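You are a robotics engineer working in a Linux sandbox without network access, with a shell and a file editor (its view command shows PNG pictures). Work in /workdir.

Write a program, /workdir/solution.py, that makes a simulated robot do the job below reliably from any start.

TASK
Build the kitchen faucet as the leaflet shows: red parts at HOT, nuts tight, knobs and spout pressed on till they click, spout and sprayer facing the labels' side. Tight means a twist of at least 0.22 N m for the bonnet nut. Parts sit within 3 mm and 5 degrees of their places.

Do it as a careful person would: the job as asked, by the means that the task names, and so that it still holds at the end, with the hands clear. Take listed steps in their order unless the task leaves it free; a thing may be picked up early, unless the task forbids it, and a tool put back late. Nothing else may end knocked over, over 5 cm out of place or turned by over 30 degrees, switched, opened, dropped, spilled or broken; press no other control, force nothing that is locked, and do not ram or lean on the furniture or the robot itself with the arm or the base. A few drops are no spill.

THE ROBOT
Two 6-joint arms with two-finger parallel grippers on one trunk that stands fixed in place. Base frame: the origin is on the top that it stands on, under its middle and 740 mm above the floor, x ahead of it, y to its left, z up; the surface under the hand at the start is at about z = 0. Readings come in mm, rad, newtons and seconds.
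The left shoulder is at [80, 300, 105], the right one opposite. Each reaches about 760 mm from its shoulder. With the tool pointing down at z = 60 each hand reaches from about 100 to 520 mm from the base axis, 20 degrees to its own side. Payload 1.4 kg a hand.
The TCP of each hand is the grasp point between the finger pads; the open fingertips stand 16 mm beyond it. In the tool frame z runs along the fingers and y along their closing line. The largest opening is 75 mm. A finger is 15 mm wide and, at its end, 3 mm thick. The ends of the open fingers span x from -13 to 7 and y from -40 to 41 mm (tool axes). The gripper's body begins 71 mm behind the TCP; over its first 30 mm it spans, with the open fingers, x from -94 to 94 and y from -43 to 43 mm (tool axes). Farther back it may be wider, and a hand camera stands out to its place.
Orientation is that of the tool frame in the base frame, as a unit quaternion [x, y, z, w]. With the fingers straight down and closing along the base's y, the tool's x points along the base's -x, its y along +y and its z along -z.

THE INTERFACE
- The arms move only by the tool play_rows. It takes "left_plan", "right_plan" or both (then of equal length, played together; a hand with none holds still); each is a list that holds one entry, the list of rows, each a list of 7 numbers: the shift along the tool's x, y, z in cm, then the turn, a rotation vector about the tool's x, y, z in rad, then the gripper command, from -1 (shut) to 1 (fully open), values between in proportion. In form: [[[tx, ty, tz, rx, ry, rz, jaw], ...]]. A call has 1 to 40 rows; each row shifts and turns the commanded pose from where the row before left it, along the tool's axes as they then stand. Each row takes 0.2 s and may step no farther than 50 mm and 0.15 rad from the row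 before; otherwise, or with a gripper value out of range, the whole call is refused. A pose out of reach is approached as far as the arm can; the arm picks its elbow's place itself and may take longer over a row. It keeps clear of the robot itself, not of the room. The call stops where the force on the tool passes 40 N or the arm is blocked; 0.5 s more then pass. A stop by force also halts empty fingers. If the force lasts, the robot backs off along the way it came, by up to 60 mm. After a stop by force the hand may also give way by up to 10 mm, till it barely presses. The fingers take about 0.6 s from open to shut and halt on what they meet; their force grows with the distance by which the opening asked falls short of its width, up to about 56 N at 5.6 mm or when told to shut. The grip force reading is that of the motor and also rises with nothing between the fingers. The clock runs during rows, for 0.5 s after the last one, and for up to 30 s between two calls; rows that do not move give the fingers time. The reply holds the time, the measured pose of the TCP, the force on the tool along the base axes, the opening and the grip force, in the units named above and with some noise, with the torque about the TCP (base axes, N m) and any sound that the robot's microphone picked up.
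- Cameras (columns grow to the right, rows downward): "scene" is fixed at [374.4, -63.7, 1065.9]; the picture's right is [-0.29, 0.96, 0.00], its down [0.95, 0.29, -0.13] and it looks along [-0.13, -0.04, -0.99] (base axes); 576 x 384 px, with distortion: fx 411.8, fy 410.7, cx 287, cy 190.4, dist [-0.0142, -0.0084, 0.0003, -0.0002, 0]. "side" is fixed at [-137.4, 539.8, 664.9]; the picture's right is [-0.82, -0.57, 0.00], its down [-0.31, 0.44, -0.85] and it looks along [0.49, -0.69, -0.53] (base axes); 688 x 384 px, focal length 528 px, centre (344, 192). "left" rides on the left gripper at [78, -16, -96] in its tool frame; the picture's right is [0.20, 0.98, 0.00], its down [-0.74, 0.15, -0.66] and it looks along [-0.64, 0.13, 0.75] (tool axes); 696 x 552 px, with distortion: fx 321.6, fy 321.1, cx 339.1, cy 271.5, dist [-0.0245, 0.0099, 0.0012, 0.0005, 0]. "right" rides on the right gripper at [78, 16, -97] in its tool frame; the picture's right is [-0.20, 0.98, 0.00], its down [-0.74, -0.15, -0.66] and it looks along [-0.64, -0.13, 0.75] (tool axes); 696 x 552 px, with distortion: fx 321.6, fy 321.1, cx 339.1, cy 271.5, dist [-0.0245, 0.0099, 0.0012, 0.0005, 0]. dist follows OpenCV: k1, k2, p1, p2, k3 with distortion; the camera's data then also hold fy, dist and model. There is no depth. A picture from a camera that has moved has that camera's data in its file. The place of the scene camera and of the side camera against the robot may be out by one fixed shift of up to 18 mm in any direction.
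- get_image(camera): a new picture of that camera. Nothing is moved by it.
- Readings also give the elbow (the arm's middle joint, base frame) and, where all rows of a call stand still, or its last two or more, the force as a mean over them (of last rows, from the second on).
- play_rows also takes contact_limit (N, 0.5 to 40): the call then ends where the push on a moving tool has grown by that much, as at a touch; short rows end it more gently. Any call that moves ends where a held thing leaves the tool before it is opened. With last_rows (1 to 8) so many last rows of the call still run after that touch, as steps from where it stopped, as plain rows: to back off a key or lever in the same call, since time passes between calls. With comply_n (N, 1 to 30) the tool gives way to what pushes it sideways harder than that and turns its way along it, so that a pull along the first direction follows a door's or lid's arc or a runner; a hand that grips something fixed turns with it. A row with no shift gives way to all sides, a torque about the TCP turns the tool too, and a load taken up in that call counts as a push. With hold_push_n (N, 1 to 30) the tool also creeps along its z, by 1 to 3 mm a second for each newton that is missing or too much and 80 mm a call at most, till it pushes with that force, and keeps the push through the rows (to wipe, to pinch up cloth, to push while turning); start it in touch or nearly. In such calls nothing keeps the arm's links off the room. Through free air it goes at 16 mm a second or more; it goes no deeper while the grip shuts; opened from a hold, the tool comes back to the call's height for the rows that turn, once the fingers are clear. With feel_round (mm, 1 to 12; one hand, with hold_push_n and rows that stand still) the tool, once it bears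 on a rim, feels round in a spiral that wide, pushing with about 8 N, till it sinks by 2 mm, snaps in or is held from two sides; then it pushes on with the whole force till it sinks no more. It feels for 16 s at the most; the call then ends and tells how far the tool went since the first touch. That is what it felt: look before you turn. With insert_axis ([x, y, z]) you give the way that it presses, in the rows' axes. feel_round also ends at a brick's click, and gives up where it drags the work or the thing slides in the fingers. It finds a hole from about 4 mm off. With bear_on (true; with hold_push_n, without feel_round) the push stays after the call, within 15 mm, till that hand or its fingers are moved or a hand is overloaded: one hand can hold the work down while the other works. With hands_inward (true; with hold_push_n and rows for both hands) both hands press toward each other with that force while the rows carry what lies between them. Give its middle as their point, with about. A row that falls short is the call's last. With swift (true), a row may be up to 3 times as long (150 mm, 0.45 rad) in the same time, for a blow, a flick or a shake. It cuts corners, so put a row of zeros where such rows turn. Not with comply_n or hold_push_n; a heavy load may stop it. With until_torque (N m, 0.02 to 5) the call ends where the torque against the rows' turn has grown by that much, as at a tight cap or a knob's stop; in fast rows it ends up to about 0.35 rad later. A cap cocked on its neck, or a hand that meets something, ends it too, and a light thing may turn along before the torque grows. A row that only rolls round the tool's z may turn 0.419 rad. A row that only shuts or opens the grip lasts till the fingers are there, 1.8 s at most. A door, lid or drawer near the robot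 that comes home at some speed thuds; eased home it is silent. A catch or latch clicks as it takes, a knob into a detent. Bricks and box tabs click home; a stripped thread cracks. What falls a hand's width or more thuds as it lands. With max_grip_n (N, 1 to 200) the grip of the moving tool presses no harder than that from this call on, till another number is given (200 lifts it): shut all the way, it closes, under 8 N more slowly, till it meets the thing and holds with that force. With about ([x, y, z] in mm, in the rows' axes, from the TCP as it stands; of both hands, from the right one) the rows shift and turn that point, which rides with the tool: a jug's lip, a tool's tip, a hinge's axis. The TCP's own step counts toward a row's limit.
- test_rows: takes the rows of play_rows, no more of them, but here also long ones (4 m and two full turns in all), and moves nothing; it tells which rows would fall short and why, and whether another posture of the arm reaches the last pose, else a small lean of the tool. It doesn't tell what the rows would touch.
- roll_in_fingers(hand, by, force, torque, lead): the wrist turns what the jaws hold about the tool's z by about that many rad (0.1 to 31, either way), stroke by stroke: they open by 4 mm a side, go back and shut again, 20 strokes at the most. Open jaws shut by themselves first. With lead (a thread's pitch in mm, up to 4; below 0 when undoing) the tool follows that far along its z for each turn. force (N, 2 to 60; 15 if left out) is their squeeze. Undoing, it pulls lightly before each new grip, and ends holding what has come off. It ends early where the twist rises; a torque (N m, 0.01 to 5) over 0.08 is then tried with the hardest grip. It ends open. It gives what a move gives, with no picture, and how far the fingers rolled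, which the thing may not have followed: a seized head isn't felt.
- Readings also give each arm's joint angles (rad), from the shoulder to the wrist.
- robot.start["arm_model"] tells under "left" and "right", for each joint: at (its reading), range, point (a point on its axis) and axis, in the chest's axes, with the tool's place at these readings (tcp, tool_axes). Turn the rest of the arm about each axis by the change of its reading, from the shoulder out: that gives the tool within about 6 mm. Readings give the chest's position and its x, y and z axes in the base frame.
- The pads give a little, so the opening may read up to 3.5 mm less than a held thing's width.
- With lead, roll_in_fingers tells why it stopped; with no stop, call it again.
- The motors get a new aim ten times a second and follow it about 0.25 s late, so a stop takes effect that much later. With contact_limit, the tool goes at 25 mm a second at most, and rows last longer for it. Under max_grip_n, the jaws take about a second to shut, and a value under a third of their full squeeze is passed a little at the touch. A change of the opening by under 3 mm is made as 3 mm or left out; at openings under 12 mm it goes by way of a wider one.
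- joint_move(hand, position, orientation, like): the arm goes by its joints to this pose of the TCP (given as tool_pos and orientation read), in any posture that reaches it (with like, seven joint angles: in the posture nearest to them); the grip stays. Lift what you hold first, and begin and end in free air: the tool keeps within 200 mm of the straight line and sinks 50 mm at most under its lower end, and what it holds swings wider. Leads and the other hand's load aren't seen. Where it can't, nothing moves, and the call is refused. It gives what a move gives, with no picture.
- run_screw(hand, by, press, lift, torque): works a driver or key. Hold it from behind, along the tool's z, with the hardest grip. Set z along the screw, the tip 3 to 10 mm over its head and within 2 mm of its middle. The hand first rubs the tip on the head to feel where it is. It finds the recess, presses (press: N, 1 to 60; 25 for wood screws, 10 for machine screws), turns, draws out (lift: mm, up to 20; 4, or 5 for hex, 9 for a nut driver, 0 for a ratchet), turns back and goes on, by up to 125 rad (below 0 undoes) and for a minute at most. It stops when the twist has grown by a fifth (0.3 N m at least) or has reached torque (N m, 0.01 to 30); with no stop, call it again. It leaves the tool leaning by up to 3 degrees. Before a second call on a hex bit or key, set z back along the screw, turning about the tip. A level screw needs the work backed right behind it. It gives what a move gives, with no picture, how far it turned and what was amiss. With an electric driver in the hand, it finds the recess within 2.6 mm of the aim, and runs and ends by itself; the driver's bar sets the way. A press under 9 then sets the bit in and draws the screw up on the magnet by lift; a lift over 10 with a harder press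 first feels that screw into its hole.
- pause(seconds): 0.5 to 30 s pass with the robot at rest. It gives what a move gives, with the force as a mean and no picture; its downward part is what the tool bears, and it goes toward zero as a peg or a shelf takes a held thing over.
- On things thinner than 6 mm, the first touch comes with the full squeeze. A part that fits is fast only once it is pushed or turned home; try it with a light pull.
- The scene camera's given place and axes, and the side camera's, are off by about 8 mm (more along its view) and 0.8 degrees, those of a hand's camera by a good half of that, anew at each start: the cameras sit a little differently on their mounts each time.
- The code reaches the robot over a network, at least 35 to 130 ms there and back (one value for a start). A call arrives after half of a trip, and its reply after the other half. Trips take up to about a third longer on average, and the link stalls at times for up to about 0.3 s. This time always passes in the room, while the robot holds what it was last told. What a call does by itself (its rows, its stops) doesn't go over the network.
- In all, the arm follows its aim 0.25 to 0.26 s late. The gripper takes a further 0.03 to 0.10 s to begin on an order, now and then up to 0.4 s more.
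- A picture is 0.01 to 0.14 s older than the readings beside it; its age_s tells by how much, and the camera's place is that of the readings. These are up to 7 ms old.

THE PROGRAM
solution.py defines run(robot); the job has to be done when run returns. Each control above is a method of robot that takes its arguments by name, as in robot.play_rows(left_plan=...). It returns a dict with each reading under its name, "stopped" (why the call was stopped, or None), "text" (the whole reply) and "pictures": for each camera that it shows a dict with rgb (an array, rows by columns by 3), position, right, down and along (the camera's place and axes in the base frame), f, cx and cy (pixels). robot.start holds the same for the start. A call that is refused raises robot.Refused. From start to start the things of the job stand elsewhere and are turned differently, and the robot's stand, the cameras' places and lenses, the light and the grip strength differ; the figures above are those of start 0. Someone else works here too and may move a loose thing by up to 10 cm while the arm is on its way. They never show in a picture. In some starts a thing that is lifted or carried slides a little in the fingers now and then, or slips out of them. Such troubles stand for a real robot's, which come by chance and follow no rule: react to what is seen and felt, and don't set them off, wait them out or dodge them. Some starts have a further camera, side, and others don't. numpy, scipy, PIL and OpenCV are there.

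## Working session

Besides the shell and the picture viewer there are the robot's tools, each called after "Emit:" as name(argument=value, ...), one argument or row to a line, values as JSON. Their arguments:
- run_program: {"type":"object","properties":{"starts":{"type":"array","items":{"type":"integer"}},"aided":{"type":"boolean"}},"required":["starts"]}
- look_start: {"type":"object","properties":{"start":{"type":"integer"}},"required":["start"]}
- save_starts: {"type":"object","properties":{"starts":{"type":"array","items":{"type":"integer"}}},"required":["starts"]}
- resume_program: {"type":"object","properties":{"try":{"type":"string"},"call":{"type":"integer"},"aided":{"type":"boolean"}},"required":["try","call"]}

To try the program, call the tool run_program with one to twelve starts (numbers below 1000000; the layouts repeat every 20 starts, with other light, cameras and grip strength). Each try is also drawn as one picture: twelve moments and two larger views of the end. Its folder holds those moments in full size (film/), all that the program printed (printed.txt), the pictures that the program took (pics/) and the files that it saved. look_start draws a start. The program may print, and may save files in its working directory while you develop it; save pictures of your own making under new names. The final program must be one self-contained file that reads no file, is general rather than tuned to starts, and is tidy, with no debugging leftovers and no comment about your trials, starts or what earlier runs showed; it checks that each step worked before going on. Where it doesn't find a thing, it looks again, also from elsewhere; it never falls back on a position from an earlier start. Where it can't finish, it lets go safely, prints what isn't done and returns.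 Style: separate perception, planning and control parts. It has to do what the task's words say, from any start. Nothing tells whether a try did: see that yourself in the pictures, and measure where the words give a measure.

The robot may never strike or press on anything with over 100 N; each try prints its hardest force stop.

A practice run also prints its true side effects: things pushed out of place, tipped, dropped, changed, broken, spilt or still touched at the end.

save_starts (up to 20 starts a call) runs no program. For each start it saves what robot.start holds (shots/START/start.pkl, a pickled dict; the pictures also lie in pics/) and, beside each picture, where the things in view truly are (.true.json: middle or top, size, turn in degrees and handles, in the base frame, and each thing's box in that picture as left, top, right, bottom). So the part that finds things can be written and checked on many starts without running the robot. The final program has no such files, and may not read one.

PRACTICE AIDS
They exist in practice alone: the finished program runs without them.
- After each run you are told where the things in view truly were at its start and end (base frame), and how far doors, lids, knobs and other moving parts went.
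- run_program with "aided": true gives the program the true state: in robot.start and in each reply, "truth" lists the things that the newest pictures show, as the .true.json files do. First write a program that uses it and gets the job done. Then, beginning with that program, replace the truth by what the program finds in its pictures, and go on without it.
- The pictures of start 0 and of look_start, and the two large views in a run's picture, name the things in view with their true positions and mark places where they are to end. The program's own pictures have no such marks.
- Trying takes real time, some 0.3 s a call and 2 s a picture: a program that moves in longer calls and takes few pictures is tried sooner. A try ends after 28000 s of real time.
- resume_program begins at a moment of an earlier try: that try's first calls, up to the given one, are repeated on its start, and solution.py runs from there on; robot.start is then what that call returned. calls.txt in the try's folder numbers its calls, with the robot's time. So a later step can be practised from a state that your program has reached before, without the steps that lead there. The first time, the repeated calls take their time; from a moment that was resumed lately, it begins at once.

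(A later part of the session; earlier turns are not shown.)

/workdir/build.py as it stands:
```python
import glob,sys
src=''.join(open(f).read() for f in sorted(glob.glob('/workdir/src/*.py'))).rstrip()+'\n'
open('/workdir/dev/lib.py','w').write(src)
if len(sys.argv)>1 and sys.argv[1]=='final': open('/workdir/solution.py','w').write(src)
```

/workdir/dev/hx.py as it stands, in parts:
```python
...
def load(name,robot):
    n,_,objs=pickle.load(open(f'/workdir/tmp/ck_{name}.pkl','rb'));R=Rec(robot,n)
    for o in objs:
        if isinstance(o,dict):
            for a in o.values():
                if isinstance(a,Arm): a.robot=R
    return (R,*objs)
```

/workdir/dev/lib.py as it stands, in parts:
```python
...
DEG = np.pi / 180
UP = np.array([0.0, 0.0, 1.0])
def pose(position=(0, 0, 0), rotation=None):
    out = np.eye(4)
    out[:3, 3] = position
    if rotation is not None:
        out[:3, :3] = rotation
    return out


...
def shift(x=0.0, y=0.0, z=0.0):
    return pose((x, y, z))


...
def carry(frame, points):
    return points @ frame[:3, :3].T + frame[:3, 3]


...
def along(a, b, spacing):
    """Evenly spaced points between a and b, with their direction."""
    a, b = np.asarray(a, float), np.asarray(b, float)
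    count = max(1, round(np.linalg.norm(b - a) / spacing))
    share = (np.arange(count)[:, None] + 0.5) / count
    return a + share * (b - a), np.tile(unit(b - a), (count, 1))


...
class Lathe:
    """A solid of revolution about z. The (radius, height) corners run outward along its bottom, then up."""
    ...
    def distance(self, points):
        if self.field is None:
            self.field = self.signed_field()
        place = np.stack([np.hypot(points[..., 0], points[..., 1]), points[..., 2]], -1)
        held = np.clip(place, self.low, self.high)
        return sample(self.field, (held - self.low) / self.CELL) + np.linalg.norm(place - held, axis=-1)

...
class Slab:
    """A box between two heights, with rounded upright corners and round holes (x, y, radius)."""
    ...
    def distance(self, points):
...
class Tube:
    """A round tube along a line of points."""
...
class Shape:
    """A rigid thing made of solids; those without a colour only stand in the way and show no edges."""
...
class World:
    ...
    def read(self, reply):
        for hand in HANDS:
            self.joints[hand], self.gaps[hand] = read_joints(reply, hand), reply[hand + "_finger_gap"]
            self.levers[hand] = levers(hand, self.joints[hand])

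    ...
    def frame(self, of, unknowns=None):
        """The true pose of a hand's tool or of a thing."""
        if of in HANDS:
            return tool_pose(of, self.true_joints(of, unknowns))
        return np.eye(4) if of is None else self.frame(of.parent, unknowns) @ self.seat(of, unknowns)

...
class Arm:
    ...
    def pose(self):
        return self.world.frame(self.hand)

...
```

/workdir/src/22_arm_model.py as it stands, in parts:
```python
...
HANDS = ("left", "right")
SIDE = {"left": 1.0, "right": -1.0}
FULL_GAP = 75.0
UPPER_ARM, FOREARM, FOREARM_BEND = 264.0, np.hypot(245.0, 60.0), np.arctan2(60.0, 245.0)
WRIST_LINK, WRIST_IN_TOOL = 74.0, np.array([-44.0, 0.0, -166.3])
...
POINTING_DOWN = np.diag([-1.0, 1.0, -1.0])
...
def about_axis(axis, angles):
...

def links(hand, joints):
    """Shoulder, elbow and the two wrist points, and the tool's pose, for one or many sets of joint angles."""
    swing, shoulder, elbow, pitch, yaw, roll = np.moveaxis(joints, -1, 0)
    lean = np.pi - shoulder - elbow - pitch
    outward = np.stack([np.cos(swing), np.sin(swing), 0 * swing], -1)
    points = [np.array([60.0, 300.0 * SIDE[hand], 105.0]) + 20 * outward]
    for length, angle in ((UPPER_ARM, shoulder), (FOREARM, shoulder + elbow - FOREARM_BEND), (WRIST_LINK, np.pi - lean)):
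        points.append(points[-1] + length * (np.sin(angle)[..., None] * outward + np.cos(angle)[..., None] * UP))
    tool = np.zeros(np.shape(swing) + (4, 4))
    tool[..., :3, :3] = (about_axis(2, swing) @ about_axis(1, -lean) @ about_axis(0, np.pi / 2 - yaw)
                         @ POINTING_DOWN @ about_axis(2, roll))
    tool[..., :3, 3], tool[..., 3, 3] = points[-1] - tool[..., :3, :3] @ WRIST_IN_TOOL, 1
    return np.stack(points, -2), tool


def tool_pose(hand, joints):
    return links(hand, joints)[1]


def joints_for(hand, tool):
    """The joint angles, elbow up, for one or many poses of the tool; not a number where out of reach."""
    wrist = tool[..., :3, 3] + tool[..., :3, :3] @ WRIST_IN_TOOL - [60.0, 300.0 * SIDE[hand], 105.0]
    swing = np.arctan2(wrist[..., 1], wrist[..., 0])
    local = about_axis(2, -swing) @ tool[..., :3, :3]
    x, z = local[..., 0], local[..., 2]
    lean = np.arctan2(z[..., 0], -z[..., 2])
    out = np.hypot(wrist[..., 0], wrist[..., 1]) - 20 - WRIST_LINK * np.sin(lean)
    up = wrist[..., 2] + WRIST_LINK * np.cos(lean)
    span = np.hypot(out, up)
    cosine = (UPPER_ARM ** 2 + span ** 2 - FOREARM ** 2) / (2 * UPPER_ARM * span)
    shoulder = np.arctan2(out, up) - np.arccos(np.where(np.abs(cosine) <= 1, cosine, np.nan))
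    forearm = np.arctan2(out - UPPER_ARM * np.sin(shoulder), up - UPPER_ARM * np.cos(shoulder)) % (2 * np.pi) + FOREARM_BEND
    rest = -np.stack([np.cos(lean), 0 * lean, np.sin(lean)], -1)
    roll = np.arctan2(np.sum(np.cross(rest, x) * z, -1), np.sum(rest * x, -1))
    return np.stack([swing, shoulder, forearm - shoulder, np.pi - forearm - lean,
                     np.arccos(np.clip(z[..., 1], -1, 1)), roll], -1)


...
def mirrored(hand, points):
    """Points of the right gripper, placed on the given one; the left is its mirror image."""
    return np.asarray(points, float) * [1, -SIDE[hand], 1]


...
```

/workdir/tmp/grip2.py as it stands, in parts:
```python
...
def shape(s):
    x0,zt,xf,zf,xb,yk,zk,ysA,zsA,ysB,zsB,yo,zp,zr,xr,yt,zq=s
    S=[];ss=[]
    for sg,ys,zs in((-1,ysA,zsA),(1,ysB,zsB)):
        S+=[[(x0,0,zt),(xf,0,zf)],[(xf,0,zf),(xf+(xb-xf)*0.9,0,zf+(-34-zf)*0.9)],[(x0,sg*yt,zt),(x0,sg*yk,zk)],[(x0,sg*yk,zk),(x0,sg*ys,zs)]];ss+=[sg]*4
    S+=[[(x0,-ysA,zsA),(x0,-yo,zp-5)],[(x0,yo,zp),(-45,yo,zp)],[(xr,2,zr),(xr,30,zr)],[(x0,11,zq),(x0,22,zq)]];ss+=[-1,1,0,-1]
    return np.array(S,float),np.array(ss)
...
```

```bash
cd /workdir; cat src/34_world.py src/60_arm.py
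```

```text
# ======================================================================================
# Perception: where the hands, the cameras and the things truly are
# ======================================================================================

def doubt(across, up, lean, yaw):
    """The spreads of a pose: sideways and upward in mm, lean and yaw in degrees."""
    return np.array([across, across, up, lean * DEG, lean * DEG, yaw * DEG])


def read_joints(reply, hand):
    """The joint readings, with the left arm's mirrored back, and refined by the finer reading of the tool's place."""
    joints = np.array(reply[hand + "_joint angles"], float)[[0, 1, 3, 4, 5, 6]]
    if hand == "left":
        joints = joints * [-1, 1, 1, 1, -1, -1] + [0, 0, 0, 0, np.pi, 0]
    places = tool_pose(hand, joints + np.vstack([np.zeros(6), 1e-4 * np.eye(6)]))[:, :3, 3]
    slopes = (places[1:] - places[0]) / 1e-4
    return joints + slopes @ np.linalg.solve(slopes.T @ slopes + 1e4 * np.eye(3), reply[hand + "_tool_pos"] - places[0])


class Thing:
    """A rigid thing. Its anchor is its pose on its parent: the base (None), a hand, or another thing."""

    def __init__(self, name, shape):
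        self.name, self.shape, self.parent, self.anchor = name, shape, None, None
        self.spots = {colour: shape.skin(4.0, colour) for colour in {s.colour for s in shape.solids} - {None, "chrome"}}


class World:
    """The best knowledge of every pose, with the errors of the arms' readings and of the cameras' places."""
    OFFSETS, SAG = np.full(6, 1.5 * DEG), np.array([0, 1, 1, 1, 1, 0]) * 0.5 * DEG
    PLAY = np.array([0.14, 0.06, 0.06, 0.09, 0.1, 0.1]) * DEG
    TINT_BINS = np.arange(0.04, 0.3, 0.01), np.arange(0.14, 0.38, 0.01)

    def __init__(self, start):
        self.belief, self.things = Belief(), []
        self.joints, self.levers, self.gaps, self.looked_from, self.stated, self.table_tints = {}, {}, {}, {}, {}, {}
        self.read(start)
        for hand in HANDS:
            self.belief.restart((hand, "joints"), np.r_[self.OFFSETS, self.SAG + 1e-6], np.r_[np.zeros(6), self.SAG])
            self.belief.restart((hand, "play"), self.PLAY)
            self.belief.restart((hand, "camera"), doubt(5, 5, 0.35, 0.35))
            self.stated[hand] = inverse(tool_pose(hand, self.joints[hand])) @ stated_pose(start["pictures"][hand])
            self.looked_from[hand] = self.joints[hand]
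        for name in set(start["pictures"]) - set(HANDS):
            self.belief.restart((name, "camera"), doubt(10, 14, 0.6, 0.6))
            self.stated[name] = stated_pose(start["pictures"][name])

    def read(self, reply):
        for hand in HANDS:
            self.joints[hand], self.gaps[hand] = read_joints(reply, hand), reply[hand + "_finger_gap"]
            self.levers[hand] = levers(hand, self.joints[hand])

    def group(self, key, unknowns=None):
        return (self.belief.mean if unknowns is None else unknowns)[self.belief.slots[key]]

    def play_kept(self, hand, joints):
        """The share of each joint's play, as last seen, that still holds at these readings."""
        moved = joints - self.looked_from[hand]
        return np.exp(-(moved / 0.005) ** 2 - np.linalg.norm(moved) / 0.4)

    def joint_errors(self, hand, joints, loads, unknowns=None):
        offsets, sag = np.split(self.group((hand, "joints"), unknowns), 2)
        return offsets + sag * loads + self.play_kept(hand, joints) * self.group((hand, "play"), unknowns)

    def true_joints(self, hand, unknowns=None):
        return self.joints[hand] + self.joint_errors(hand, self.joints[hand], self.levers[hand], unknowns)

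    def readings_for(self, hand, true_joints):
        loads = levers(hand, true_joints)
        return true_joints - self.joint_errors(hand, true_joints - self.joint_errors(hand, true_joints, loads), loads)

    def frame(self, of, unknowns=None):
        """The true pose of a hand's tool or of a thing."""
        if of in HANDS:
            return tool_pose(of, self.true_joints(of, unknowns))
        return np.eye(4) if of is None else self.frame(of.parent, unknowns) @ self.seat(of, unknowns)

    def seat(self, thing, unknowns=None):
        """The thing's pose on its parent."""
        return nudged(thing.anchor, self.group(thing, unknowns))

    def mount(self, name, unknowns=None):
        return nudged(CAMERA_MOUNT[name] if name in HANDS else self.stated[name], self.group((name, "camera"), unknowns))

    def camera(self, name, unknowns=None):
        return self.frame(name if name in HANDS else None, unknowns) @ self.mount(name, unknowns)

    def keys(self, of):
        if of in HANDS:
            return [(of, "joints"), (of, "play")]
        return [of] + self.keys(of.parent) if isinstance(of, Thing) else []

    def put(self, thing, frame, spread, parent=None):
        """Starts afresh with a thing at a pose on a parent."""
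        thing.parent, thing.anchor = parent, frame
        self.belief.restart(thing, spread)
        if thing not in self.things:
            self.things.append(thing)

    def forget(self, thing):
        self.things.remove(thing)

    def held_by(self, hand):
        return next((thing for thing in self.things if thing.parent == hand), None)

    def view(self, name, picture):
        """Makes a view of a new picture, with the robot's own gripper masked and its colours sorted."""
        if name in HANDS:
            self.joints[name] = joints_for(name, stated_pose(picture) @ inverse(self.stated[name]))
            kept = self.play_kept(name, self.joints[name])
            self.belief.loosen((name, "play"), self.PLAY * np.sqrt(1.02 - kept ** 2), kept)
            self.belief.loosen((name, "joints"), np.r_[self.OFFSETS, self.SAG] * 0.01)
            self.looked_from[name] = self.joints[name]
        view = View(name, picture, self.camera(name))
        if name in HANDS:
            for piece in gripper_pieces(name, self.gaps[name]):
                view.cover(carry(inverse(self.mount(name)), piece), 3)
        tint = tints(view.rgb)
        view.colours = colour_maps(tint - self.table_tint(view, tint).astype(np.float32))
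        return view

    def table_tint(self, view, tint):
        """The commonest wood-like tint on the table, over all of this camera's pictures."""
        places = lattice([np.arange(40.0, 560, 8), np.arange(-600.0, 400, 8), [0.0]])
        local = carry(inverse(view.camera), places)
        pixels = view.pixels(local[local[:, 2] > 50])
        found = sample(tint, pixels[view.shows(pixels)])
        counts = np.histogram2d(found[:, 0], found[:, 1], self.TINT_BINS)[0]
        self.table_tints[view.name] = self.table_tints.get(view.name, 0) + ndimage.gaussian_filter(counts, 1.5)
        peak = np.unravel_index(self.table_tints[view.name].argmax(), counts.shape)
        hue = np.array([bins[k] + 0.005 for bins, k in zip(self.TINT_BINS, peak)])
        wood = found[np.linalg.norm(found[:, :2] - hue, axis=1) < 0.05]
        return np.r_[hue, np.median(wood[:, 2]) if len(wood) > 40 else np.median(tint[..., 2]) + 0.2]

    def visible(self, view, thing, points, unknowns):
        """Which of the thing's points nothing else hides."""
        camera = self.camera(view.name, unknowns)
        places = carry(self.frame(thing, unknowns), points)
        local = carry(inverse(camera), places)
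        keep = (local[:, 2] > 20) & view.shows(view.pixels(local))
        for other in self.things:
            if other is not thing and keep.any():
                inward = inverse(self.frame(other, unknowns))
                keep[keep] = ~other.shape.hides(carry(inward, places[keep]), carry(inward, camera[:3, 3]), 0.8)
        return keep

    def outline(self, view, thing, unknowns):
        def to_camera(x):
            return inverse(self.camera(view.name, x)) @ self.frame(thing, x)

        eye = inverse(to_camera(unknowns))[:3, 3]
        spacing = max(1.2, 3 * np.linalg.norm(eye - thing.shape.middle) / view.focal[0])
        points, directions = thing.shape.edges(eye, spacing)
        keep = self.visible(view, thing, points, unknowns)
        keys = {(view.name, "camera")} | set(self.keys(view.name)) ^ set(self.keys(thing))
        if keep.sum() < 12:
            return None
        return Outline(view, points[keep], directions[keep], to_camera, unknowns, self.belief.columns(keys))

    def spots(self, view, thing, unknowns):
        """Points of each colour that show on the thing."""
        eye, found = carry(inverse(self.frame(thing, unknowns)), self.camera(view.name, unknowns)[:3, 3]), {}
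        for colour, points in thing.spots.items():
            points = points[np.linspace(0, len(points) - 1, min(len(points), 150)).astype(int)]
            points = points[~thing.shape.hides(points, eye)]
            points = points[self.visible(view, thing, points, unknowns)]
            if len(points) > 3:
                found[colour] = points[::-(-len(points) // 40)]
        return found

    def best_fit(self, outline, spots, tries):
        """Searches the outline's range of doubt and fits it at the likeliest places; gives the best unknowns."""
        fits = [self.belief.fit([outline], (4, 2.5), guess)[0] for guess in self.belief.guesses(outline, spots, tries)]
        return max(fits, key=lambda x: outline.support(x) + 0.5 * outline.likeness(x, spots))

    def measure(self, view, thing, least=0.45, tries=3):
        """Fits a thing to a view and learns from it if enough of its edges are there; gives that share, or None."""
        outline = self.outline(view, thing, self.belief.mean)
        if outline is None:
            return None
        unknowns = self.best_fit(outline, self.spots(view, thing, self.belief.mean), tries)
        outline = self.outline(view, thing, unknowns) or outline
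        unknowns, covariance = self.belief.fit([outline], (3, 2), unknowns)
        support = outline.support(unknowns)
        if support >= least:
            self.belief.mean, self.belief.covariance = unknowns, covariance
            view.camera = self.camera(view.name)
        return support

    def measure_mount(self, hand, pictures):
        """Finds the camera's place on the tool from the open fingers; a mean of pictures blurs their background."""
        blend = dict(pictures[0], rgb=np.mean([picture["rgb"] for picture in pictures], 0))
        outline = Outline(View(hand, blend, np.eye(4)), *finger_edges(hand, FULL_GAP),
                          lambda x: inverse(self.mount(hand, x)), self.belief.mean,
                          self.belief.columns([(hand, "camera")]))
        self.belief.mean, self.belief.covariance = self.belief.fit([outline], (2, 2), self.best_fit(outline, {}, 6))
        return outline.support(self.belief.mean)


# ======================================================================================
# Control: one arm
# ======================================================================================

def between(start, end, stride):
    """Poses on the straight way to the end, a row apart."""
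    change = difference(end, start)
    count = int(np.ceil(max(np.linalg.norm(change[:3]) / stride, np.linalg.norm(change[3:]) / 0.14, 1e-6)))
    return [nudged(start, change * (k + 1) / count) for k in range(count)]


class Arm:
    """Turns true poses into rows, and feeds the readings and pictures to the world."""
    WIGGLE = np.outer([16, -13, 10, -7, 4, -2, 0], [1, 1, -1, 1, 1, 1]) * 1e-3
    DRAG = np.array([3, 5, 9, 8, 4, 4]) * 1e-3

    def __init__(self, robot, world, hand):
        self.robot, self.world, self.hand = robot, world, hand
        self.command, self.opening, self.reply = self.reading(), FULL_GAP, robot.start
        self.trim = np.zeros(6)

    def reading(self):
        return tool_pose(self.hand, self.world.joints[self.hand])

    def pose(self):
        return self.world.frame(self.hand)

    def gap(self):
        return self.world.gaps[self.hand]

    def force(self):
        return np.array(self.reply.get(self.hand + "_mean force", self.reply[self.hand + "_force"]))

    def aims(self, true_pose):
        """The joint angles to ask for, so that the arm comes to rest at a true pose."""
        return self.world.readings_for(self.hand, joints_for(self.hand, true_pose)) + self.trim

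    def miss(self, true_pose):
        return self.aims(true_pose) - self.trim - self.world.joints[self.hand]

    def play(self, poses, **options):
        """Sends commanded poses as rows; tells whether the arm got to the end."""
        jaw = float(np.clip(2 * self.opening / FULL_GAP - 1, -1, 1))
        for first in range(0, len(poses), 40):
            way = [self.command] + list(poses[first:first + 40])
            steps = [inverse(a) @ b for a, b in zip(way, way[1:])]
            rows = [[*map(float, step[:3, 3] / 10), *map(float, turn_vector(step[:3, :3])), jaw] for step in steps]
            self.reply = self.robot.play_rows(**{self.hand + "_plan": [rows]}, **options)
            self.world.read(self.reply)
            self.command = way[-1]
            if "on the row's line" in self.reply["text"]:
                passed = [p for a, b in zip(way, way[1:]) for p in between(a, b, 0.25)]
                self.command = min(passed, key=lambda p: np.linalg.norm((p - self.reading())[:3, 3]))
            elif self.reply["stopped"]:
                self.command = self.reading()
            if self.reply["stopped"]:
                return False
        return True

    def line(self, target, stride=30.0, **options):
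        """Goes straight to a true pose, by at most stride mm a row, leading the joints against their friction."""
        aims = self.aims(target)
        lead = self.DRAG * np.clip(self.miss(target) / 0.02, -1, 1)
        return self.play(between(self.command, tool_pose(self.hand, aims + lead), stride), **options)

    def settle(self, target, tolerance=1.0, tries=3):
        """Comes to rest at a true pose in free air. A fading wiggle frees the joints from their friction."""
        for _ in range(tries):
            wiggle = list(tool_pose(self.hand, self.aims(target) + self.WIGGLE))
            if not self.play(between(self.command, wiggle[0], 30.0) + wiggle[1:]):
                return False
            self.trim += 0.6 * self.miss(target)
            if np.linalg.norm(difference(self.pose(), target) * [1, 1, 0.5, 50, 50, 50]) < tolerance:
                break
        return True

    def set_opening(self, opening, force=200.0):
        self.opening = opening
        return self.play([self.command], max_grip_n=force)

    def picture(self):
        return self.robot.get_image(camera=self.hand)["pictures"][self.hand]

    def look(self):
        return self.world.view(self.hand, self.picture())
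```

```bash
cd /workdir; cat dev/hx.py dev/x1.py; cat tmp/robotshape.py tmp/p3.py; cat solution.py | head -60; ls tmp | head -100
```

```text
"""dev harness: call counter, checkpoints, overlays"""
import pickle,os,time,glob
from lib import *
import lib
np.set_printoptions(precision=2,suppress=True,linewidth=200)
def P(p,yaw=0,pitch=0): return pose(p,aim(yaw*DEG,pitch*DEG))
def Z(x,y,yaw,z=0): return pose((x,y,z),turn((0,0,yaw*DEG)))
def extra(r): return [l for l in r['text'].split('\n') if l.strip() and not l.startswith(('clock','left_','right_','chest','stops so far')) and 'joints allow' not in l]
class Rec:
    def __init__(s,robot,n=0): s.r=robot;s.start=robot.start;s.n=n;s.Refused=robot.Refused;s.last=robot.start;s.truth=robot.start.get('truth');s.log=[]
    def __getattr__(s,name):
        if name.startswith('__') or name=='r': raise AttributeError(name)
        def f(**k):
            r=getattr(s.r,name)(**k);s.n+=1
            if r.get('truth'): s.truth=r['truth']
            if name!='get_image':
                s.last=r;e=extra(r)
                if e: print(f'  [{s.n}] >>',' | '.join(e)[:420])
            s.log.append((s.n,name,k,r));return r
        return f
def overlay(W,v,things,path,zoom=None):
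    im=cv2.convertScaleAbs(v.rgb[...,::-1],alpha=1.3);s=2;im=cv2.resize(im,None,fx=s,fy=s,interpolation=cv2.INTER_CUBIC)
    for t in things:
        o=W.outline(v,t,W.belief.mean)
        if o:
            for u in o.place(W.belief.mean)[0]: cv2.circle(im,tuple(np.round((u+.5)*s-.5).astype(int)),1,(0,255,0),-1)
    cv2.imwrite(path,im[::-1,::-1] if v.name in HANDS else im,[cv2.IMWRITE_JPEG_QUALITY,88])
def save(name,R,*objs):
    arms=[a for o in objs if isinstance(o,dict) for a in o.values() if isinstance(a,Arm)]
    for a in arms: a.robot=None
    pickle.dump((R.n,os.getcwd(),objs),open(f'/workdir/tmp/ck_{name}.pkl','wb'));print('checkpoint',name,'call',R.n,os.getcwd())
    for a in arms: a.robot=R
def load(name,robot):
    n,_,objs=pickle.load(open(f'/workdir/tmp/ck_{name}.pkl','rb'));R=Rec(robot,n)
    for o in objs:
        if isinstance(o,dict):
            for a in o.values():
                if isinstance(a,Arm): a.robot=R
    return (R,*objs)
from hx import *
TABLE=lambda s,y:doubt(s,.05,.05,y)
class X:
    def __init__(s,R,W,A,T): s.R,s.W,s.A,s.T=R,W,A,T
    def go(s,h,T,stride=35):
        a=s.A[h];q0=s.W.true_joints(h);q1=joints_for(h,T);assert joint_room(q1)>0.02,(T[:3,3],q1)
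        p=between(a.command,tool_pose(h,a.aims(T)),stride)
        if joint_room(joints_for(h,np.array(p))).min()<0.02:
            q0=joints_for(h,a.command);q1=a.aims(T);n=int(max(abs(q1-q0).max()/.05,2));p=[tool_pose(h,q0+(q1-q0)*(i+1)/n) for i in range(n)]
        return a.play(p)
    def see(s,h,*names,tag=''):
        v=s.A[h].look();o=[]
        for n in names:
            t=s.T[n];b=inverse(s.W.frame(h))@s.W.frame(t);u=s.W.measure(v,t);d=difference(inverse(s.W.frame(h))@s.W.frame(t),b);o.append(f'{n} {u and round(u,2)} {d[:3].round(1)} {(d[3:]/DEG).round(1)}')
        print(f'[{s.R.n}] see',tag,'; '.join(o));overlay(s.W,v,[s.T[n] for n in names],f'o{s.R.n:03d}.jpg');return v
    def pick(s,h,n,z,yaw,pitch,opening,force=200,lift=60,also=(),dx=0,off=(0,0,0)):
        a=s.A[h];t=s.T[n];G=lambda up:pose(carry(s.W.frame(t),np.array(off,float))+[0,0,z+up],aim(yaw()*DEG,pitch*DEG))@shift(dx,0,0)
        for k in range(3):
            a.opening=opening;s.go(h,G(lift));s.see(h,*also,n);a.settle(G(lift*.6),tries=1);s.see(h,*also,n);a.line(G(0),12);print('at',difference(a.pose(),G(0))[:3])
            a.set_opening(0,force);g=a.gap();print('gap',a.gap(),a.reply[h+'_finger_force']);F=s.W.frame(t)
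            s.W.put(t,inverse(a.pose())@F,doubt(1.5,1.5,2,2),h);ok=a.line(shift(z=lift)@a.pose(),15)
            if ok and a.gap()>g-3: return
            print('LOST',a.gap());s.W.put(t,F,TABLE(5,5))
        raise SystemExit
    def rel(s,n,seat):
        d=difference(inverse(s.W.frame(s.T['body']))@s.W.frame(s.T[n]),seat);return d[:3],d[3:]/DEG
    def want(s,h,n,seat,up,yawfree=False):
        t=s.T[n];G=s.W.frame(s.T['body'])@shift(z=up)@seat
        if yawfree: G=G@spin(z=heading(s.W.frame(t))-heading(G))
        return G@inverse(s.W.seat(t))
    def hover(s,h,n,seat,up,also=(),yawfree=False,times=2):
        for i in range(times):
            s.A[h].settle(s.want(h,n,seat,up,yawfree));s.see(h,'body',*also,n);print('   rel',*s.rel(n,seat))
    def st(s,h,n,seat,tag): r=s.A[h].reply;print(tag,'rel',*s.rel(n,seat),'F',r[h+'_force'],'T',r[h+'_wrist_torque'],'gap',r[h+'_finger_gap'])
    def drop(s,h,n,opening,up=40):
        a=s.A[h];t=s.T[n];F=inverse(s.W.frame(s.T['body']))@s.W.frame(t);a.set_opening(opening);s.W.put(t,F,doubt(1,2,1,2),s.T['body']);a.line(shift(z=up)@a.pose(),15)
def begin(robot):
    R=Rec(robot);W=World(robot.start);A={h:Arm(R,W,h) for h in HANDS}
    sp=Z(333.5,-477.9,-108,7)
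    D=dict(body=(BODY,Z(375,-195,0)),plate=(PLATE,Z(219,-155,40)),rc=(cartridge('red'),Z(63,-55,103)),bc=(cartridge('blue'),Z(349,22,-7)),ring=(RING,Z(233,-355,0)),sprayer=(SPRAYER,Z(451,-457,167.7)),
      n1=(NUT,Z(249,62,0)),n2=(NUT,Z(363,127,0)),rk=(knob('red'),Z(441,-144,0)),bk=(knob('blue'),Z(452,14,0)),spout=(SPOUT,sp),holder=(HOLDER,Z(281,-461,-108)))
    T={}
    for n,(sh,F) in D.items(): T[n]=Thing(n,sh);W.put(T[n],F,TABLE(4,3) if n!='spout' else doubt(3,.5,1,3))
    x=X(R,W,A,T)
    for h,ps in (('right',[P([380,-270,150],0,8),P([330,-220,150],0,5),P([330,-120,150],-40,5)]),('left',[P([380,270,150],0,8),P([320,60,150],-30,10),P([300,30,150],-70,10)])):
        pics=[]
        for p in ps: x.go(h,p);pics.append(A[h].picture())
        print(h,'mount',W.measure_mount(h,pics))
        for p in ps[::-1][:2]: x.go(h,p);x.see(h,'body')
        if h=='left': x.go(h,P([300,330,170],0,15))
    return x
c='black'
SH=[(Shape(Lathe([(0,0),(45,0),(45,35),(0,35)],c),Lathe([(0,35),(36,35),(30,90),(0,90)],c),Tube([(0,0,80),(-150,0,330)],16,c)),shift(-5,0,0))]
for h in HANDS:
    SH.append((Shape(Lathe([(0,0),(37,0),(37,130),(0,130)],c),Slab((-36,36),(-100,100),(0,4),c)),shift(60,300*SIDE[h],0)))
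    p,T=links(h,J[h]) if h=='right' else links(h,read_joints(pickle.load(open('shots/0/start.pkl','rb')),h))
    SH.append((Shape(Tube(p[:2],30,c),Tube(p[1:3]+[0,0,0],35,c),Tube(p[2:],35,c)),np.eye(4)))
    SH.append((Shape(Tube([(-44,0,-85),(-44,0,-200)],30,c),Tube(mirrored(h,[(-20,0,-130),(78,17,-108)]),6,c),Slab((-21,21),(-21,21),(-23,0),c,frame=CAMERA_MOUNT[h])),T))
import sys,pickle,re;sys.path.insert(0,'/workdir/dev')
from hx import *
vs,J=pickle.load(open('tmp/mastviews.pkl','rb'))
exec(open('tmp/robotshape.py').read())
ims=[]
for v in [vs[k] for k in (1,3,4,5)]:
    im=cv2.convertScaleAbs(v.rgb[...,::-1],alpha=1.8)
    for sh,F in SH:
        pts=carry(F,sh.edges(carry(inverse(F),v.camera[:3,3]),4)[0]);pts=pts[carry(inverse(v.camera),pts)[:,2]>30]
        for u in v.project(pts): cv2.circle(im,tuple(np.round(u).astype(int)),0,(0,255,0),-1)
    im=im[::-1,::-1] if v.name in HANDS else im
    ims.append(cv2.copyMakeBorder(im,0,552-im.shape[0],0,696-im.shape[1],0))
cv2.imwrite('tmp/a.png',np.vstack([np.hstack(ims[k:k+2]) for k in (0,2)]))
import sys; sys.path.insert(0,'/workdir/dev')
from x1 import *
import re
def run(robot):
    R=Rec(robot);W=World(robot.start);A={h:Arm(R,W,h) for h in HANDS};x=X(R,W,A,{});h='left';a=A[h];D=[]
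    def row(p,q): s=inverse(p)@q;return [*map(float,s[:3,3]/10),*map(float,turn_vector(s[:3,:3])),1.0]
    def probe(T0,T1,tag):
        t=robot.test_rows(left_plan=[[row(a.command,T0),row(T0,T1)]])['text'];D.append((T0,T1,t));
        if len(D)<4: print(tag,t[:500])
    x.go(h,P([330,250,180],0,25))
    def pol(sw,r,z,yaw,p): return P([60+r*np.cos(sw*DEG),300+r*np.sin(sw*DEG),z],sw+yaw,p)
    for z in (20,90,160,260):
        for p in (0,10,20,35,50):
            for yaw in (0,50,100):
                T0=pol(-20,300,z,yaw,p)
                if joint_room(joints_for(h,T0))>0.02: probe(T0,pol(-20,40,z,yaw,p),(z,p,yaw))
    for xx in (-20,26,63,100):
        for z in (20,90,200):
            for p,yaw in ((10,0),(10,60),(10,-60),(30,0)):
                T0=P([xx,110,z],-90+yaw,p)
                if joint_room(joints_for(h,T0))>0.02: probe(T0,P([xx,-70,z],-90+yaw,p),(xx,z))
    pickle.dump(D,open('probe.pkl','wb'))
    x.go(h,P([250,200,230],-40,35));V=[]
    for T in (P([200,130,200],-100,30),P([110,90,200],-110,30),P([170,60,160],-130,20)):
        x.go(h,T);V.append((a.picture(),W.joints.copy()))
    x.go(h,P([260,60,260],-90,50));V.append((a.picture(),W.joints.copy()))
    pickle.dump(V,open('pics.pkl','wb'))
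a.png
bounds.pkl
ck_cart.pkl
ck_cart_done.pkl
ck_knob.pkl
ck_knob_done.pkl
ck_nut.pkl
ck_nut_on.pkl
ck_nut_snug.pkl
ck_plate.pkl
ck_plate_done.pkl
ck_pull.pkl
ck_pulled.pkl
ck_ring_done.pkl
ck_spout.pkl
ck_spout_done.pkl
colstat.py
colstat2.py
fit.py
grip.pkl
grip.py
grip2.py
items.pkl
k.py
lag.py
m.py
mastviews.pkl
p.py
p2.py
p3.py
r.py
robotshape.py
sc0.png
sc1.png
sc2.png
sc3.png
state.pkl
t1.py
z.py
```

```bash
cd /workdir; ls shots/0 shots/0/pics; python3 - <<'E'
import json,pickle
d=json.load(open('shots/0/pics/000_scene.true.json'))
print(json.dumps(d)[:3500])
b=pickle.load(open('tmp/bounds.pkl','rb'))
print(len(b))
import numpy as np
for p,r in b[:60]: print(np.round(p[:3,3]),r[:90])
E
```

```text
shots/0:
pics
start.pkl

shots/0/pics:
000_left.json
000_left.png
000_left.true.json
000_right.json
000_right.png
000_right.true.json
000_scene.json
000_scene.png
000_scene.true.json
000_side.json
000_side.png
000_side.true.json
{"time_s": 0.0, "things": [{"name": "deck plate", "centre": [219.0, -155.0, 13.0], "size": [258.0, 54.0, 25.0], "yaw": 130.0, "tilt": 0, "foot_top_z": [0.0, 25.0], "box": [224, 149, 320, 203]}, {"name": "red cartridge", "centre": [63.0, -55.0, 27.0], "size": [26.0, 20.0, 54.0], "yaw": 13.0, "tilt": 0, "foot_top_z": [0.0, 54.0], "box": [322, 125, 331, 136]}, {"name": "blue cartridge", "centre": [349.0, 22.0, 27.0], "size": [26.0, 20.0, 54.0], "yaw": -97.0, "tilt": 0, "foot_top_z": [0.0, 54.0], "box": [318, 239, 328, 247]}, {"name": "spout ring", "centre": [233.0, -355.0, 8.0], "size": [42.0, 42.0, 15.0], "yaw": -36.0, "tilt": 0, "foot_top_z": [0.0, 15.0], "box": [191, 150, 208, 167]}, {"name": "side sprayer", "centre": [457.0, -458.0, 60.0], "size": [34.0, 49.0, 120.0], "yaw": 77.0, "tilt": 0, "foot_top_z": [0.0, 120.0], "box": [108, 216, 132,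 237]}, {"name": "bonnet nut", "centre": [249.0, 62.0, 6.0], "size": [35.0, 35.0, 12.0], "yaw": -86.0, "tilt": 0, "foot_top_z": [0.0, 12.0], "box": [341, 204, 355, 218]}, {"name": "red knob", "centre": [441.0, -144.0, 19.0], "size": [47.0, 47.0, 37.0], "yaw": -178.0, "tilt": 0, "foot_top_z": [0.0, 37.0], "box": [240, 249, 260, 269]}, {"name": "bonnet nut", "centre": [363.0, 127.0, 6.0], "size": [35.0, 35.0, 12.0], "yaw": -76.0, "tilt": 0, "foot_top_z": [0.0, 12.0], "box": [353, 255, 367, 268]}, {"name": "blue knob", "centre": [452.0, 14.0, 19.0], "size": [47.0, 47.0, 37.0], "yaw": 61.0, "tilt": 0, "foot_top_z": [0.0, 37.0], "box": [299, 272, 318, 291]}, {"name": "spout", "centre": [352.0, -420.0, 101.0], "size": [27.0, 145.0, 191.0], "yaw": 162.0, "tilt": 1, "foot_top_z": [3.0, 198.0], "box": [120, 169, 147, 195]}, {"name": "panel cover", "centre": [345.0, 245.0, 30.0], "size": [242.0, 160.0, 24.0], "yaw": -180.0, "tilt": 0, "foot_top_z": [18.0, 42.0], "box": [364, 214, 449, 320]}, {"name": "cover rest", "centre": [345.0, 245.0, 9.0], "size": [110.0, 236.0, 18.0], "yaw": -90.0, "tilt": 0, "foot_top_z": [0.0, 18.0], "box": [387, 227, 426, 310]}, {"name": "faucet leaflet", "centre": [615.0, -228.0, 133.0], "size": [420.0, 193.0, 265.0], "yaw": -91.0, "tilt": 0, "foot_top_z": [0.0, 265.0], "box": [57, 254, 289, 387]}, {"name": "parts holder", "centre": [281.0, -461.0, 15.0], "size": [70.0, 170.0, 30.0], "yaw": -108.0, "tilt": 0, "foot_top_z": [0.0, 30.0], "box": [123, 134, 159, 196]}, {"name": "panel leaflet", "centre": [614.0, 520.0, 133.0], "size": [420.0, 193.0, 265.0], "yaw": -90.0, "tilt": 0, "foot_top_z": [0.0, 265.0], "box": [399, 340, 551, 387]}]}
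69
[214. 244.  20.] the arm would meet the robot's body
[160. 264.  20.] the arm would meet the robot's body
[185. 255.  20.] the arm would meet the robot's body
[236. 236.  20.] the arm would meet the robot's body
[172. 259.  20.] the arm would meet the robot's body
[187. 254.  20.] the arm would meet the robot's body
[247. 232.  20.] the arm would meet the robot's body
[179. 257.  20.] the arm would meet the robot's body
[184. 255.  20.] the arm would meet the robot's body
[250. 231.  20.] the arm would meet the robot's body
[183. 255.  20.] the arm would meet the robot's body
[271. 223.  20.] joint 6 at its end (1 is at the shoulder)
[247. 232.  20.] the arm would meet the robot's body
[181. 256.  20.] the arm would meet the robot's body
[169. 260.  90.] the arm would meet the robot's body
[157. 265.  90.] the arm would meet the robot's body
[174. 259.  90.] the arm would meet the robot's body
[194. 251.  90.] the arm would meet the robot's body
[161. 263.  90.] the arm would meet the robot's body
[173. 259.  90.] the arm would meet the robot's body
[223. 241.  90.] the arm would meet the robot's body
[164. 262.  90.] the arm would meet the robot's body
[170. 260.  90.] the arm would meet the robot's body
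[257. 228.  90.] the arm would meet the robot's body
[175. 258.  90.] the arm would meet the robot's body
[271. 223.  90.] joint 6 at its end (1 is at the shoulder)
[268. 224.  90.] the arm would meet the robot's body
[190. 253.  90.] the arm would meet the robot's body
[175. 258. 160.] joint 4 at its end (1 is at the shoulder)
[186. 254. 160.] joint 4 at its end (1 is at the shoulder)
[219. 242. 160.] joint 4 at its end (1 is at the shoulder)
[143. 270. 160.] joint 4 at its end (1 is at the shoulder)
[163. 262. 160.] joint 4 at its end (1 is at the shoulder)
[240. 234. 160.] joint 4 at its end (1 is at the shoulder)
[125. 276. 160.] joint 4 at its end (1 is at the shoulder)
[158. 264. 160.] joint 4 at its end (1 is at the shoulder)
[106. 283. 160.] joint 4 at its end (1 is at the shoulder)
[177. 257. 160.] joint 4 at its end (1 is at the shoulder)
[227. 239. 160.] the arm would meet the robot's body
[205. 247. 160.] joint 4 at its end (1 is at the shoulder)
[168. 261. 260.] joint 4 at its end (1 is at the shoulder)
[291. 216. 260.] joint 4 at its end (1 is at the shoulder)
[117. 279. 260.] joint 4 at its end (1 is at the shoulder)
[267. 225. 260.] joint 4 at its end (1 is at the shoulder)
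[-20. 110.  90.] the arm would meet the robot's body
[-20.  71.  90.] the arm would meet the robot's body
[-20. 104. 200.] the arm would meet the robot's body
[-20.  76. 200.] the arm would meet the robot's body
[ 26. 105.  20.] the arm would meet the robot's body
[ 26. 104.  90.] the arm would meet the robot's body
[26. 74. 90.] the arm would meet the robot's body
[ 26. 112.  90.] the arm would meet the robot's body
[26. 76. 90.] the arm would meet the robot's body
[ 26.  21. 200.] the arm would meet the robot's body
[ 26.  24. 200.] the arm would meet the robot's body
[63. 87. 20.] the arm would meet the robot's body
[63. 49. 90.] the arm would meet the robot's body
[63. -2. 90.] the arm would meet the robot's body
[63. 50. 90.] the arm would meet the robot's body
[ 63. -50. 200.] joint 4 at its end (1 is at the shoulder)
```

View /workdir/start0/pics/000_scene.png

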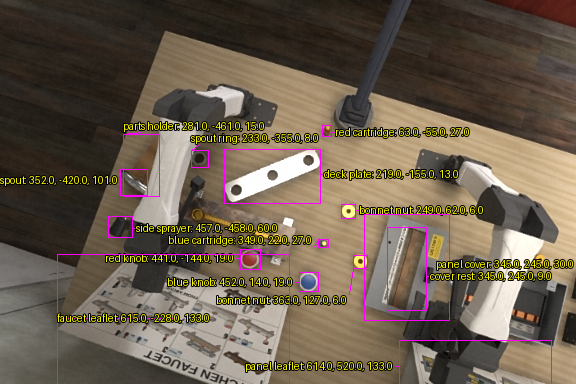

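View /workdir/start0/pics/000_side.png

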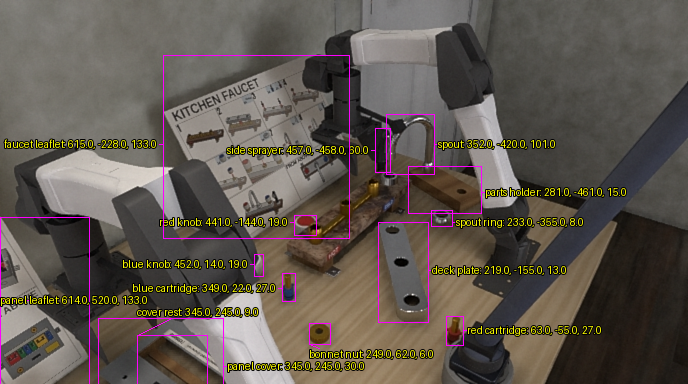

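```bash
cd /workdir; python3 - <<'E'
import re
s=open('src/22_arm_model.py').read()
old=s[s.index('def links('):s.index('def tool_pose')]
new='''def links(hand, joints):
    """Shoulder, elbow, the forearm's bend and the two wrist points, and the tool's pose, for one or many postures."""
    swing, shoulder, elbow, pitch, yaw, roll = np.moveaxis(joints, -1, 0)
    lean = np.pi - shoulder - elbow - pitch
    outward = np.stack([np.cos(swing), np.sin(swing), 0 * swing], -1)
    points = [SHOULDER[hand] + 20 * outward]
    for length, angle in ((UPPER_ARM, shoulder), (60.0, shoulder + elbow - np.pi / 2), (245.0, shoulder + elbow),
                          (WRIST_LINK, np.pi - lean)):
        points.append(points[-1] + length * (np.sin(angle)[..., None] * outward + np.cos(angle)[..., None] * UP))
    tool = np.zeros(np.shape(swing) + (4, 4))
    tool[..., :3, :3] = (about_axis(2, swing) @ about_axis(1, -lean) @ about_axis(0, np.pi / 2 - yaw)
                         @ POINTING_DOWN @ about_axis(2, roll))
    tool[..., :3, 3], tool[..., 3, 3] = points[-1] - tool[..., :3, :3] @ WRIST_IN_TOOL, 1
    return np.stack(points, -2), tool


'''
s=s.replace(old,new)
s=s.replace('FULL_GAP = 75.0\n','SHOULDER = {hand: np.array([60.0, 300.0 * SIDE[hand], 105.0]) for hand in HANDS}\nFULL_GAP = 75.0\n')
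s=s.replace('- [60.0, 300.0 * SIDE[hand], 105.0]','- SHOULDER[hand]')
s=s.rstrip()+'''


def gripper_balls(hand, gap):
    """Balls (x, y, z, radius) that together fill the gripper, its camera and the wrist, in the tool's frame."""
    balls = []
    for z, back, thickness in ((14.5, -7.8, 2.4), (8, -12, 3.6), (0, -18, 5), (-12, -27, 7.3), (-23, -35, 12),
                               (-34, -43, 17), (-47, -60, 22), (-60, -96, 25)):
        radius = thickness / 2
        for x in np.linspace(6 - radius, back + radius, int((6 - back) / max(thickness, 6)) + 2):
            balls += [(x, side * (gap / 2 + radius), z, radius) for side in (-1, 1)]
    balls += [(x, y, -77, 14) for x in np.linspace(-8, -82, 5) for y in np.linspace(-33, 33, 4)]
    balls += [(x, 0, z, 33) for x, z in ((-30, -105), (-70, -105), (-44, -135), (-44, -166), (-44, -195))]
    balls += [(*point, 9) for point in along((-10, 0, -128), (78, 17, -108), 16)[0]] + [(83, 18, -102, 21)]
    balls = np.array(balls, float)
    return mirrored(hand, balls[:, :3]), balls[:, 3]


def link_balls(hand, joints):
    """Balls along the arm, from above the shoulder to the wrist, and the tool's pose."""
    points, tool = links(hand, joints)
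    places = [(0, 0.45), (0, 0.6), (0, 0.8), (1, 0), (2, 0), (2, 0.2), (2, 0.4), (2, 0.6), (2, 0.8), (3, 0), (3, 0.5)]
    balls = np.stack([(1 - share) * points[..., k, :] + share * points[..., k + 1, :] for k, share in places], -2)
    return balls, np.full(len(places), 36.0), tool


STAND = Shape(Lathe([(0, 0), (50, 0), (50, 35), (35, 40), (33, 100), (0, 100)], None),
              Tube([(0, 0, 90), (-150, 0, 570)], 18, None),
              *[Lathe([(0, 0), (37, 0), (37, 135), (0, 135)], None, shift(*SHOULDER[hand][:2])) for hand in HANDS],
              *[Slab((24, 96), SHOULDER[hand][1] + np.array([-100, 100]), (0, 4), None) for hand in HANDS])
'''
open('src/22_arm_model.py','w').write(s)
E
python3 build.py; cat > tmp/b.py <<'E'
import sys,pickle;sys.path.insert(0,'/workdir/dev')
from hx import *
b=pickle.load(open('tmp/bounds.pkl','rb'))
for T,r in b:
    if 'body' not in r: continue
    q=joints_for('left',T);c,rad=gripper_balls('left',75);d=STAND.distance(carry(T,c),200)-rad
    L,lr,_=link_balls('left',q);dl=STAND.distance(L[3:],200)-lr[3:]
    # own upper arm vs gripper
    pts,_=links('left',q);du=Tube(pts[:2],30,None).distance(carry(T,c))-rad
    print(T[:3,3].round(),'pitch',round(np.degrees(np.arccos(-T[2,2]))),'roll',round(q[5]/DEG),'stand',d.min().round(),c[d.argmin()].round(),'links',dl.min().round(),'upper',du.min().round(),c[du.argmin()].round())
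E
python3 tmp/b.py
```

```text
[214. 244.  20.] pitch 0 roll 0 stand 25.0 [  83.  -18. -102.] links 157.0 upper 14.0 [  83.  -18. -102.]
[160. 264.  20.] pitch 0 roll -36 stand 31.0 [ -6.  50. -60.] links 99.0 upper 24.0 [ -6.  50. -60.]
[185. 255.  20.] pitch 0 roll -81 stand 31.0 [-22.  50. -60.] links 94.0 upper 24.0 [-22.  50. -60.]
[236. 236.  20.] pitch 10 roll 0 stand 31.0 [  83.  -18. -102.] links 148.0 upper 19.0 [  83.  -18. -102.]
[172. 259.  20.] pitch 10 roll -45 stand 34.0 [ -6.  50. -60.] links 92.0 upper 26.0 [ -6.  50. -60.]
[187. 254.  20.] pitch 10 roll -94 stand 33.0 [-37.  50. -60.] links 98.0 upper 24.0 [-37.  50. -60.]
[247. 232.  20.] pitch 20 roll 0 stand 30.0 [  83.  -18. -102.] links 126.0 upper 20.0 [  83.  -18. -102.]
[179. 257.  20.] pitch 20 roll -54 stand 33.0 [ -6.  50. -60.] links 82.0 upper 27.0 [ -6.  50. -60.]
[184. 255.  20.] pitch 20 roll -107 stand 31.0 [-53.  50. -60.] links 102.0 upper 20.0 [-53.  50. -60.]
[250. 231.  20.] pitch 35 roll 0 stand 20.0 [  83.  -18. -102.] links 78.0 upper 25.0 [  83.  -18. -102.]
[183. 255.  20.] pitch 35 roll -73 stand 25.0 [ -6.  50. -60.] links 67.0 upper 22.0 [ -8.  33. -77.]
[247. 232.  20.] pitch 50 roll 0 stand 7.0 [  83.  -18. -102.] links 24.0 upper 31.0 [ -44.   -0. -195.]
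[181. 256.  20.] pitch 50 roll -104 stand 10.0 [  83.  -18. -102.] links 58.0 upper 19.0 [ -8.  33. -77.]
[169. 260.  90.] pitch 0 roll 0 stand 36.0 [  83.  -18. -102.] links 164.0 upper 1.0 [  83.  -18. -102.]
[157. 265.  90.] pitch 0 roll -36 stand 30.0 [ -5.  48. -47.] links 151.0 upper 20.0 [  0.  44. -23.]
[174. 259.  90.] pitch 0 roll -79 stand 23.0 [-16.  48. -47.] links 144.0 upper 18.0 [-24.  46. -34.]
[194. 251.  90.] pitch 10 roll 0 stand 23.0 [  83.  -18. -102.] links 163.0 upper 7.0 [  83.  -18. -102.]
[161. 263.  90.] pitch 10 roll -44 stand 27.0 [ -5.  48. -47.] links 145.0 upper 21.0 [ -2.  46. -34.]
[173. 259.  90.] pitch 10 roll -93 stand 24.0 [-27.  48. -47.] links 147.0 upper 18.0 [-24.  46. -34.]
[223. 241.  90.] pitch 20 roll 0 stand 13.0 [  83.  -18. -102.] links 158.0 upper 13.0 [  83.  -18. -102.]
[164. 262.  90.] pitch 20 roll -55 stand 21.0 [ -6.  50. -60.] links 138.0 upper 20.0 [ -2.  46. -34.]
[170. 260.  90.] pitch 20 roll -108 stand 22.0 [-38.  48. -47.] links 150.0 upper 18.0 [-24.  46. -34.]
[257. 228.  90.] pitch 35 roll 0 stand 27.0 [  83.  -18. -102.] links 138.0 upper 18.0 [  83.  -18. -102.]
[175. 258.  90.] pitch 35 roll -76 stand 19.0 [ -6.  50. -60.] links 127.0 upper 21.0 [ -6.  50. -60.]
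[268. 224.  90.] pitch 50 roll 0 stand 33.0 [  83.  -18. -102.] links 97.0 upper 22.0 [  83.  -18. -102.]
[190. 253.  90.] pitch 50 roll -99 stand 23.0 [ -6.  50. -60.] links 116.0 upper 24.0 [ -6.  50. -60.]
[227. 239. 160.] pitch 50 roll 0 stand 10.0 [  83.  -18. -102.] links 157.0 upper 14.0 [  83.  -18. -102.]
[-20. 110.  90.] pitch 10 roll -79 stand 15.0 [-68. -50. -60.] links 64.0 upper 100.0 [ -5.  48. -47.]
[-20.  71.  90.] pitch 30 roll -21 stand 7.0 [-82. -11. -77.] links 86.0 upper 79.0 [  83.  -18. -102.]
[-20. 104. 200.] pitch 10 roll -21 stand 4.0 [-84. -50. -60.] links 69.0 upper 96.0 [  83.  -18. -102.]
[-20.  76. 200.] pitch 30 roll -21 stand 4.0 [-84. -50. -60.] links 104.0 upper 113.0 [  83.  -18. -102.]
[ 26. 105.  20.] pitch 10 roll -66 stand 8.0 [-37. -50. -60.] links 73.0 upper 90.0 [ -6.  50. -60.]
[ 26. 104.  90.] pitch 10 roll -9 stand 2.0 [-84. -50. -60.] links 76.0 upper 55.0 [  83.  -18. -102.]
[26. 74. 90.] pitch 10 roll -65 stand 1.0 [-16. -40.   0.] links 67.0 upper 124.0 [ -6.  50. -60.]
[ 26. 112.  90.] pitch 10 roll 46 stand 4.0 [-84.  50. -60.] links 79.0 upper 77.0 [  83.  -18. -102.]
[26. 76. 90.] pitch 30 roll -9 stand 4.0 [-84. -50. -60.] links 110.0 upper 49.0 [  83.  -18. -102.]
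[ 26.  21. 200.] pitch 10 roll -7 stand -2.0 [-27. -48. -47.] links 67.0 upper 101.0 [  83.  -18. -102.]
[ 26.  24. 200.] pitch 30 roll -7 stand 2.0 [ -7. -39.  14.] links 94.0 upper 121.0 [  83.  -18. -102.]
[63. 87. 20.] pitch 10 roll -56 stand 11.0 [  0. -44. -23.] links 86.0 upper 109.0 [ -6.  50. -60.]
[63. 49. 90.] pitch 10 roll 1 stand 2.0 [-49. -48. -47.] links 75.0 upper 86.0 [  83.  -18. -102.]
[63. -2. 90.] pitch 10 roll -57 stand -6.0 [  83.  -18. -102.] links 80.0 upper 188.0 [ -6.  50. -60.]
[63. 50. 90.] pitch 10 roll 57 stand 5.0 [-82. -11. -77.] links 66.0 upper 137.0 [  83.  -18. -102.]
[100.  53.  20.] pitch 10 roll 9 stand 4.0 [-68. -50. -60.] links 89.0 upper 78.0 [  83.  -18. -102.]
[100.   1.  20.] pitch 10 roll -50 stand -14.0 [  83.  -18. -102.] links 94.0 upper 197.0 [  83.  -18. -102.]
[100.  53.  20.] pitch 10 roll 66 stand 4.0 [-82. -11. -77.] links 80.0 upper 142.0 [ -6. -50. -60.]
[100. -17.  90.] pitch 10 roll -50 stand -4.0 [  83.  -18. -102.] links 116.0 upper 202.0 [  83.  -18. -102.]
```

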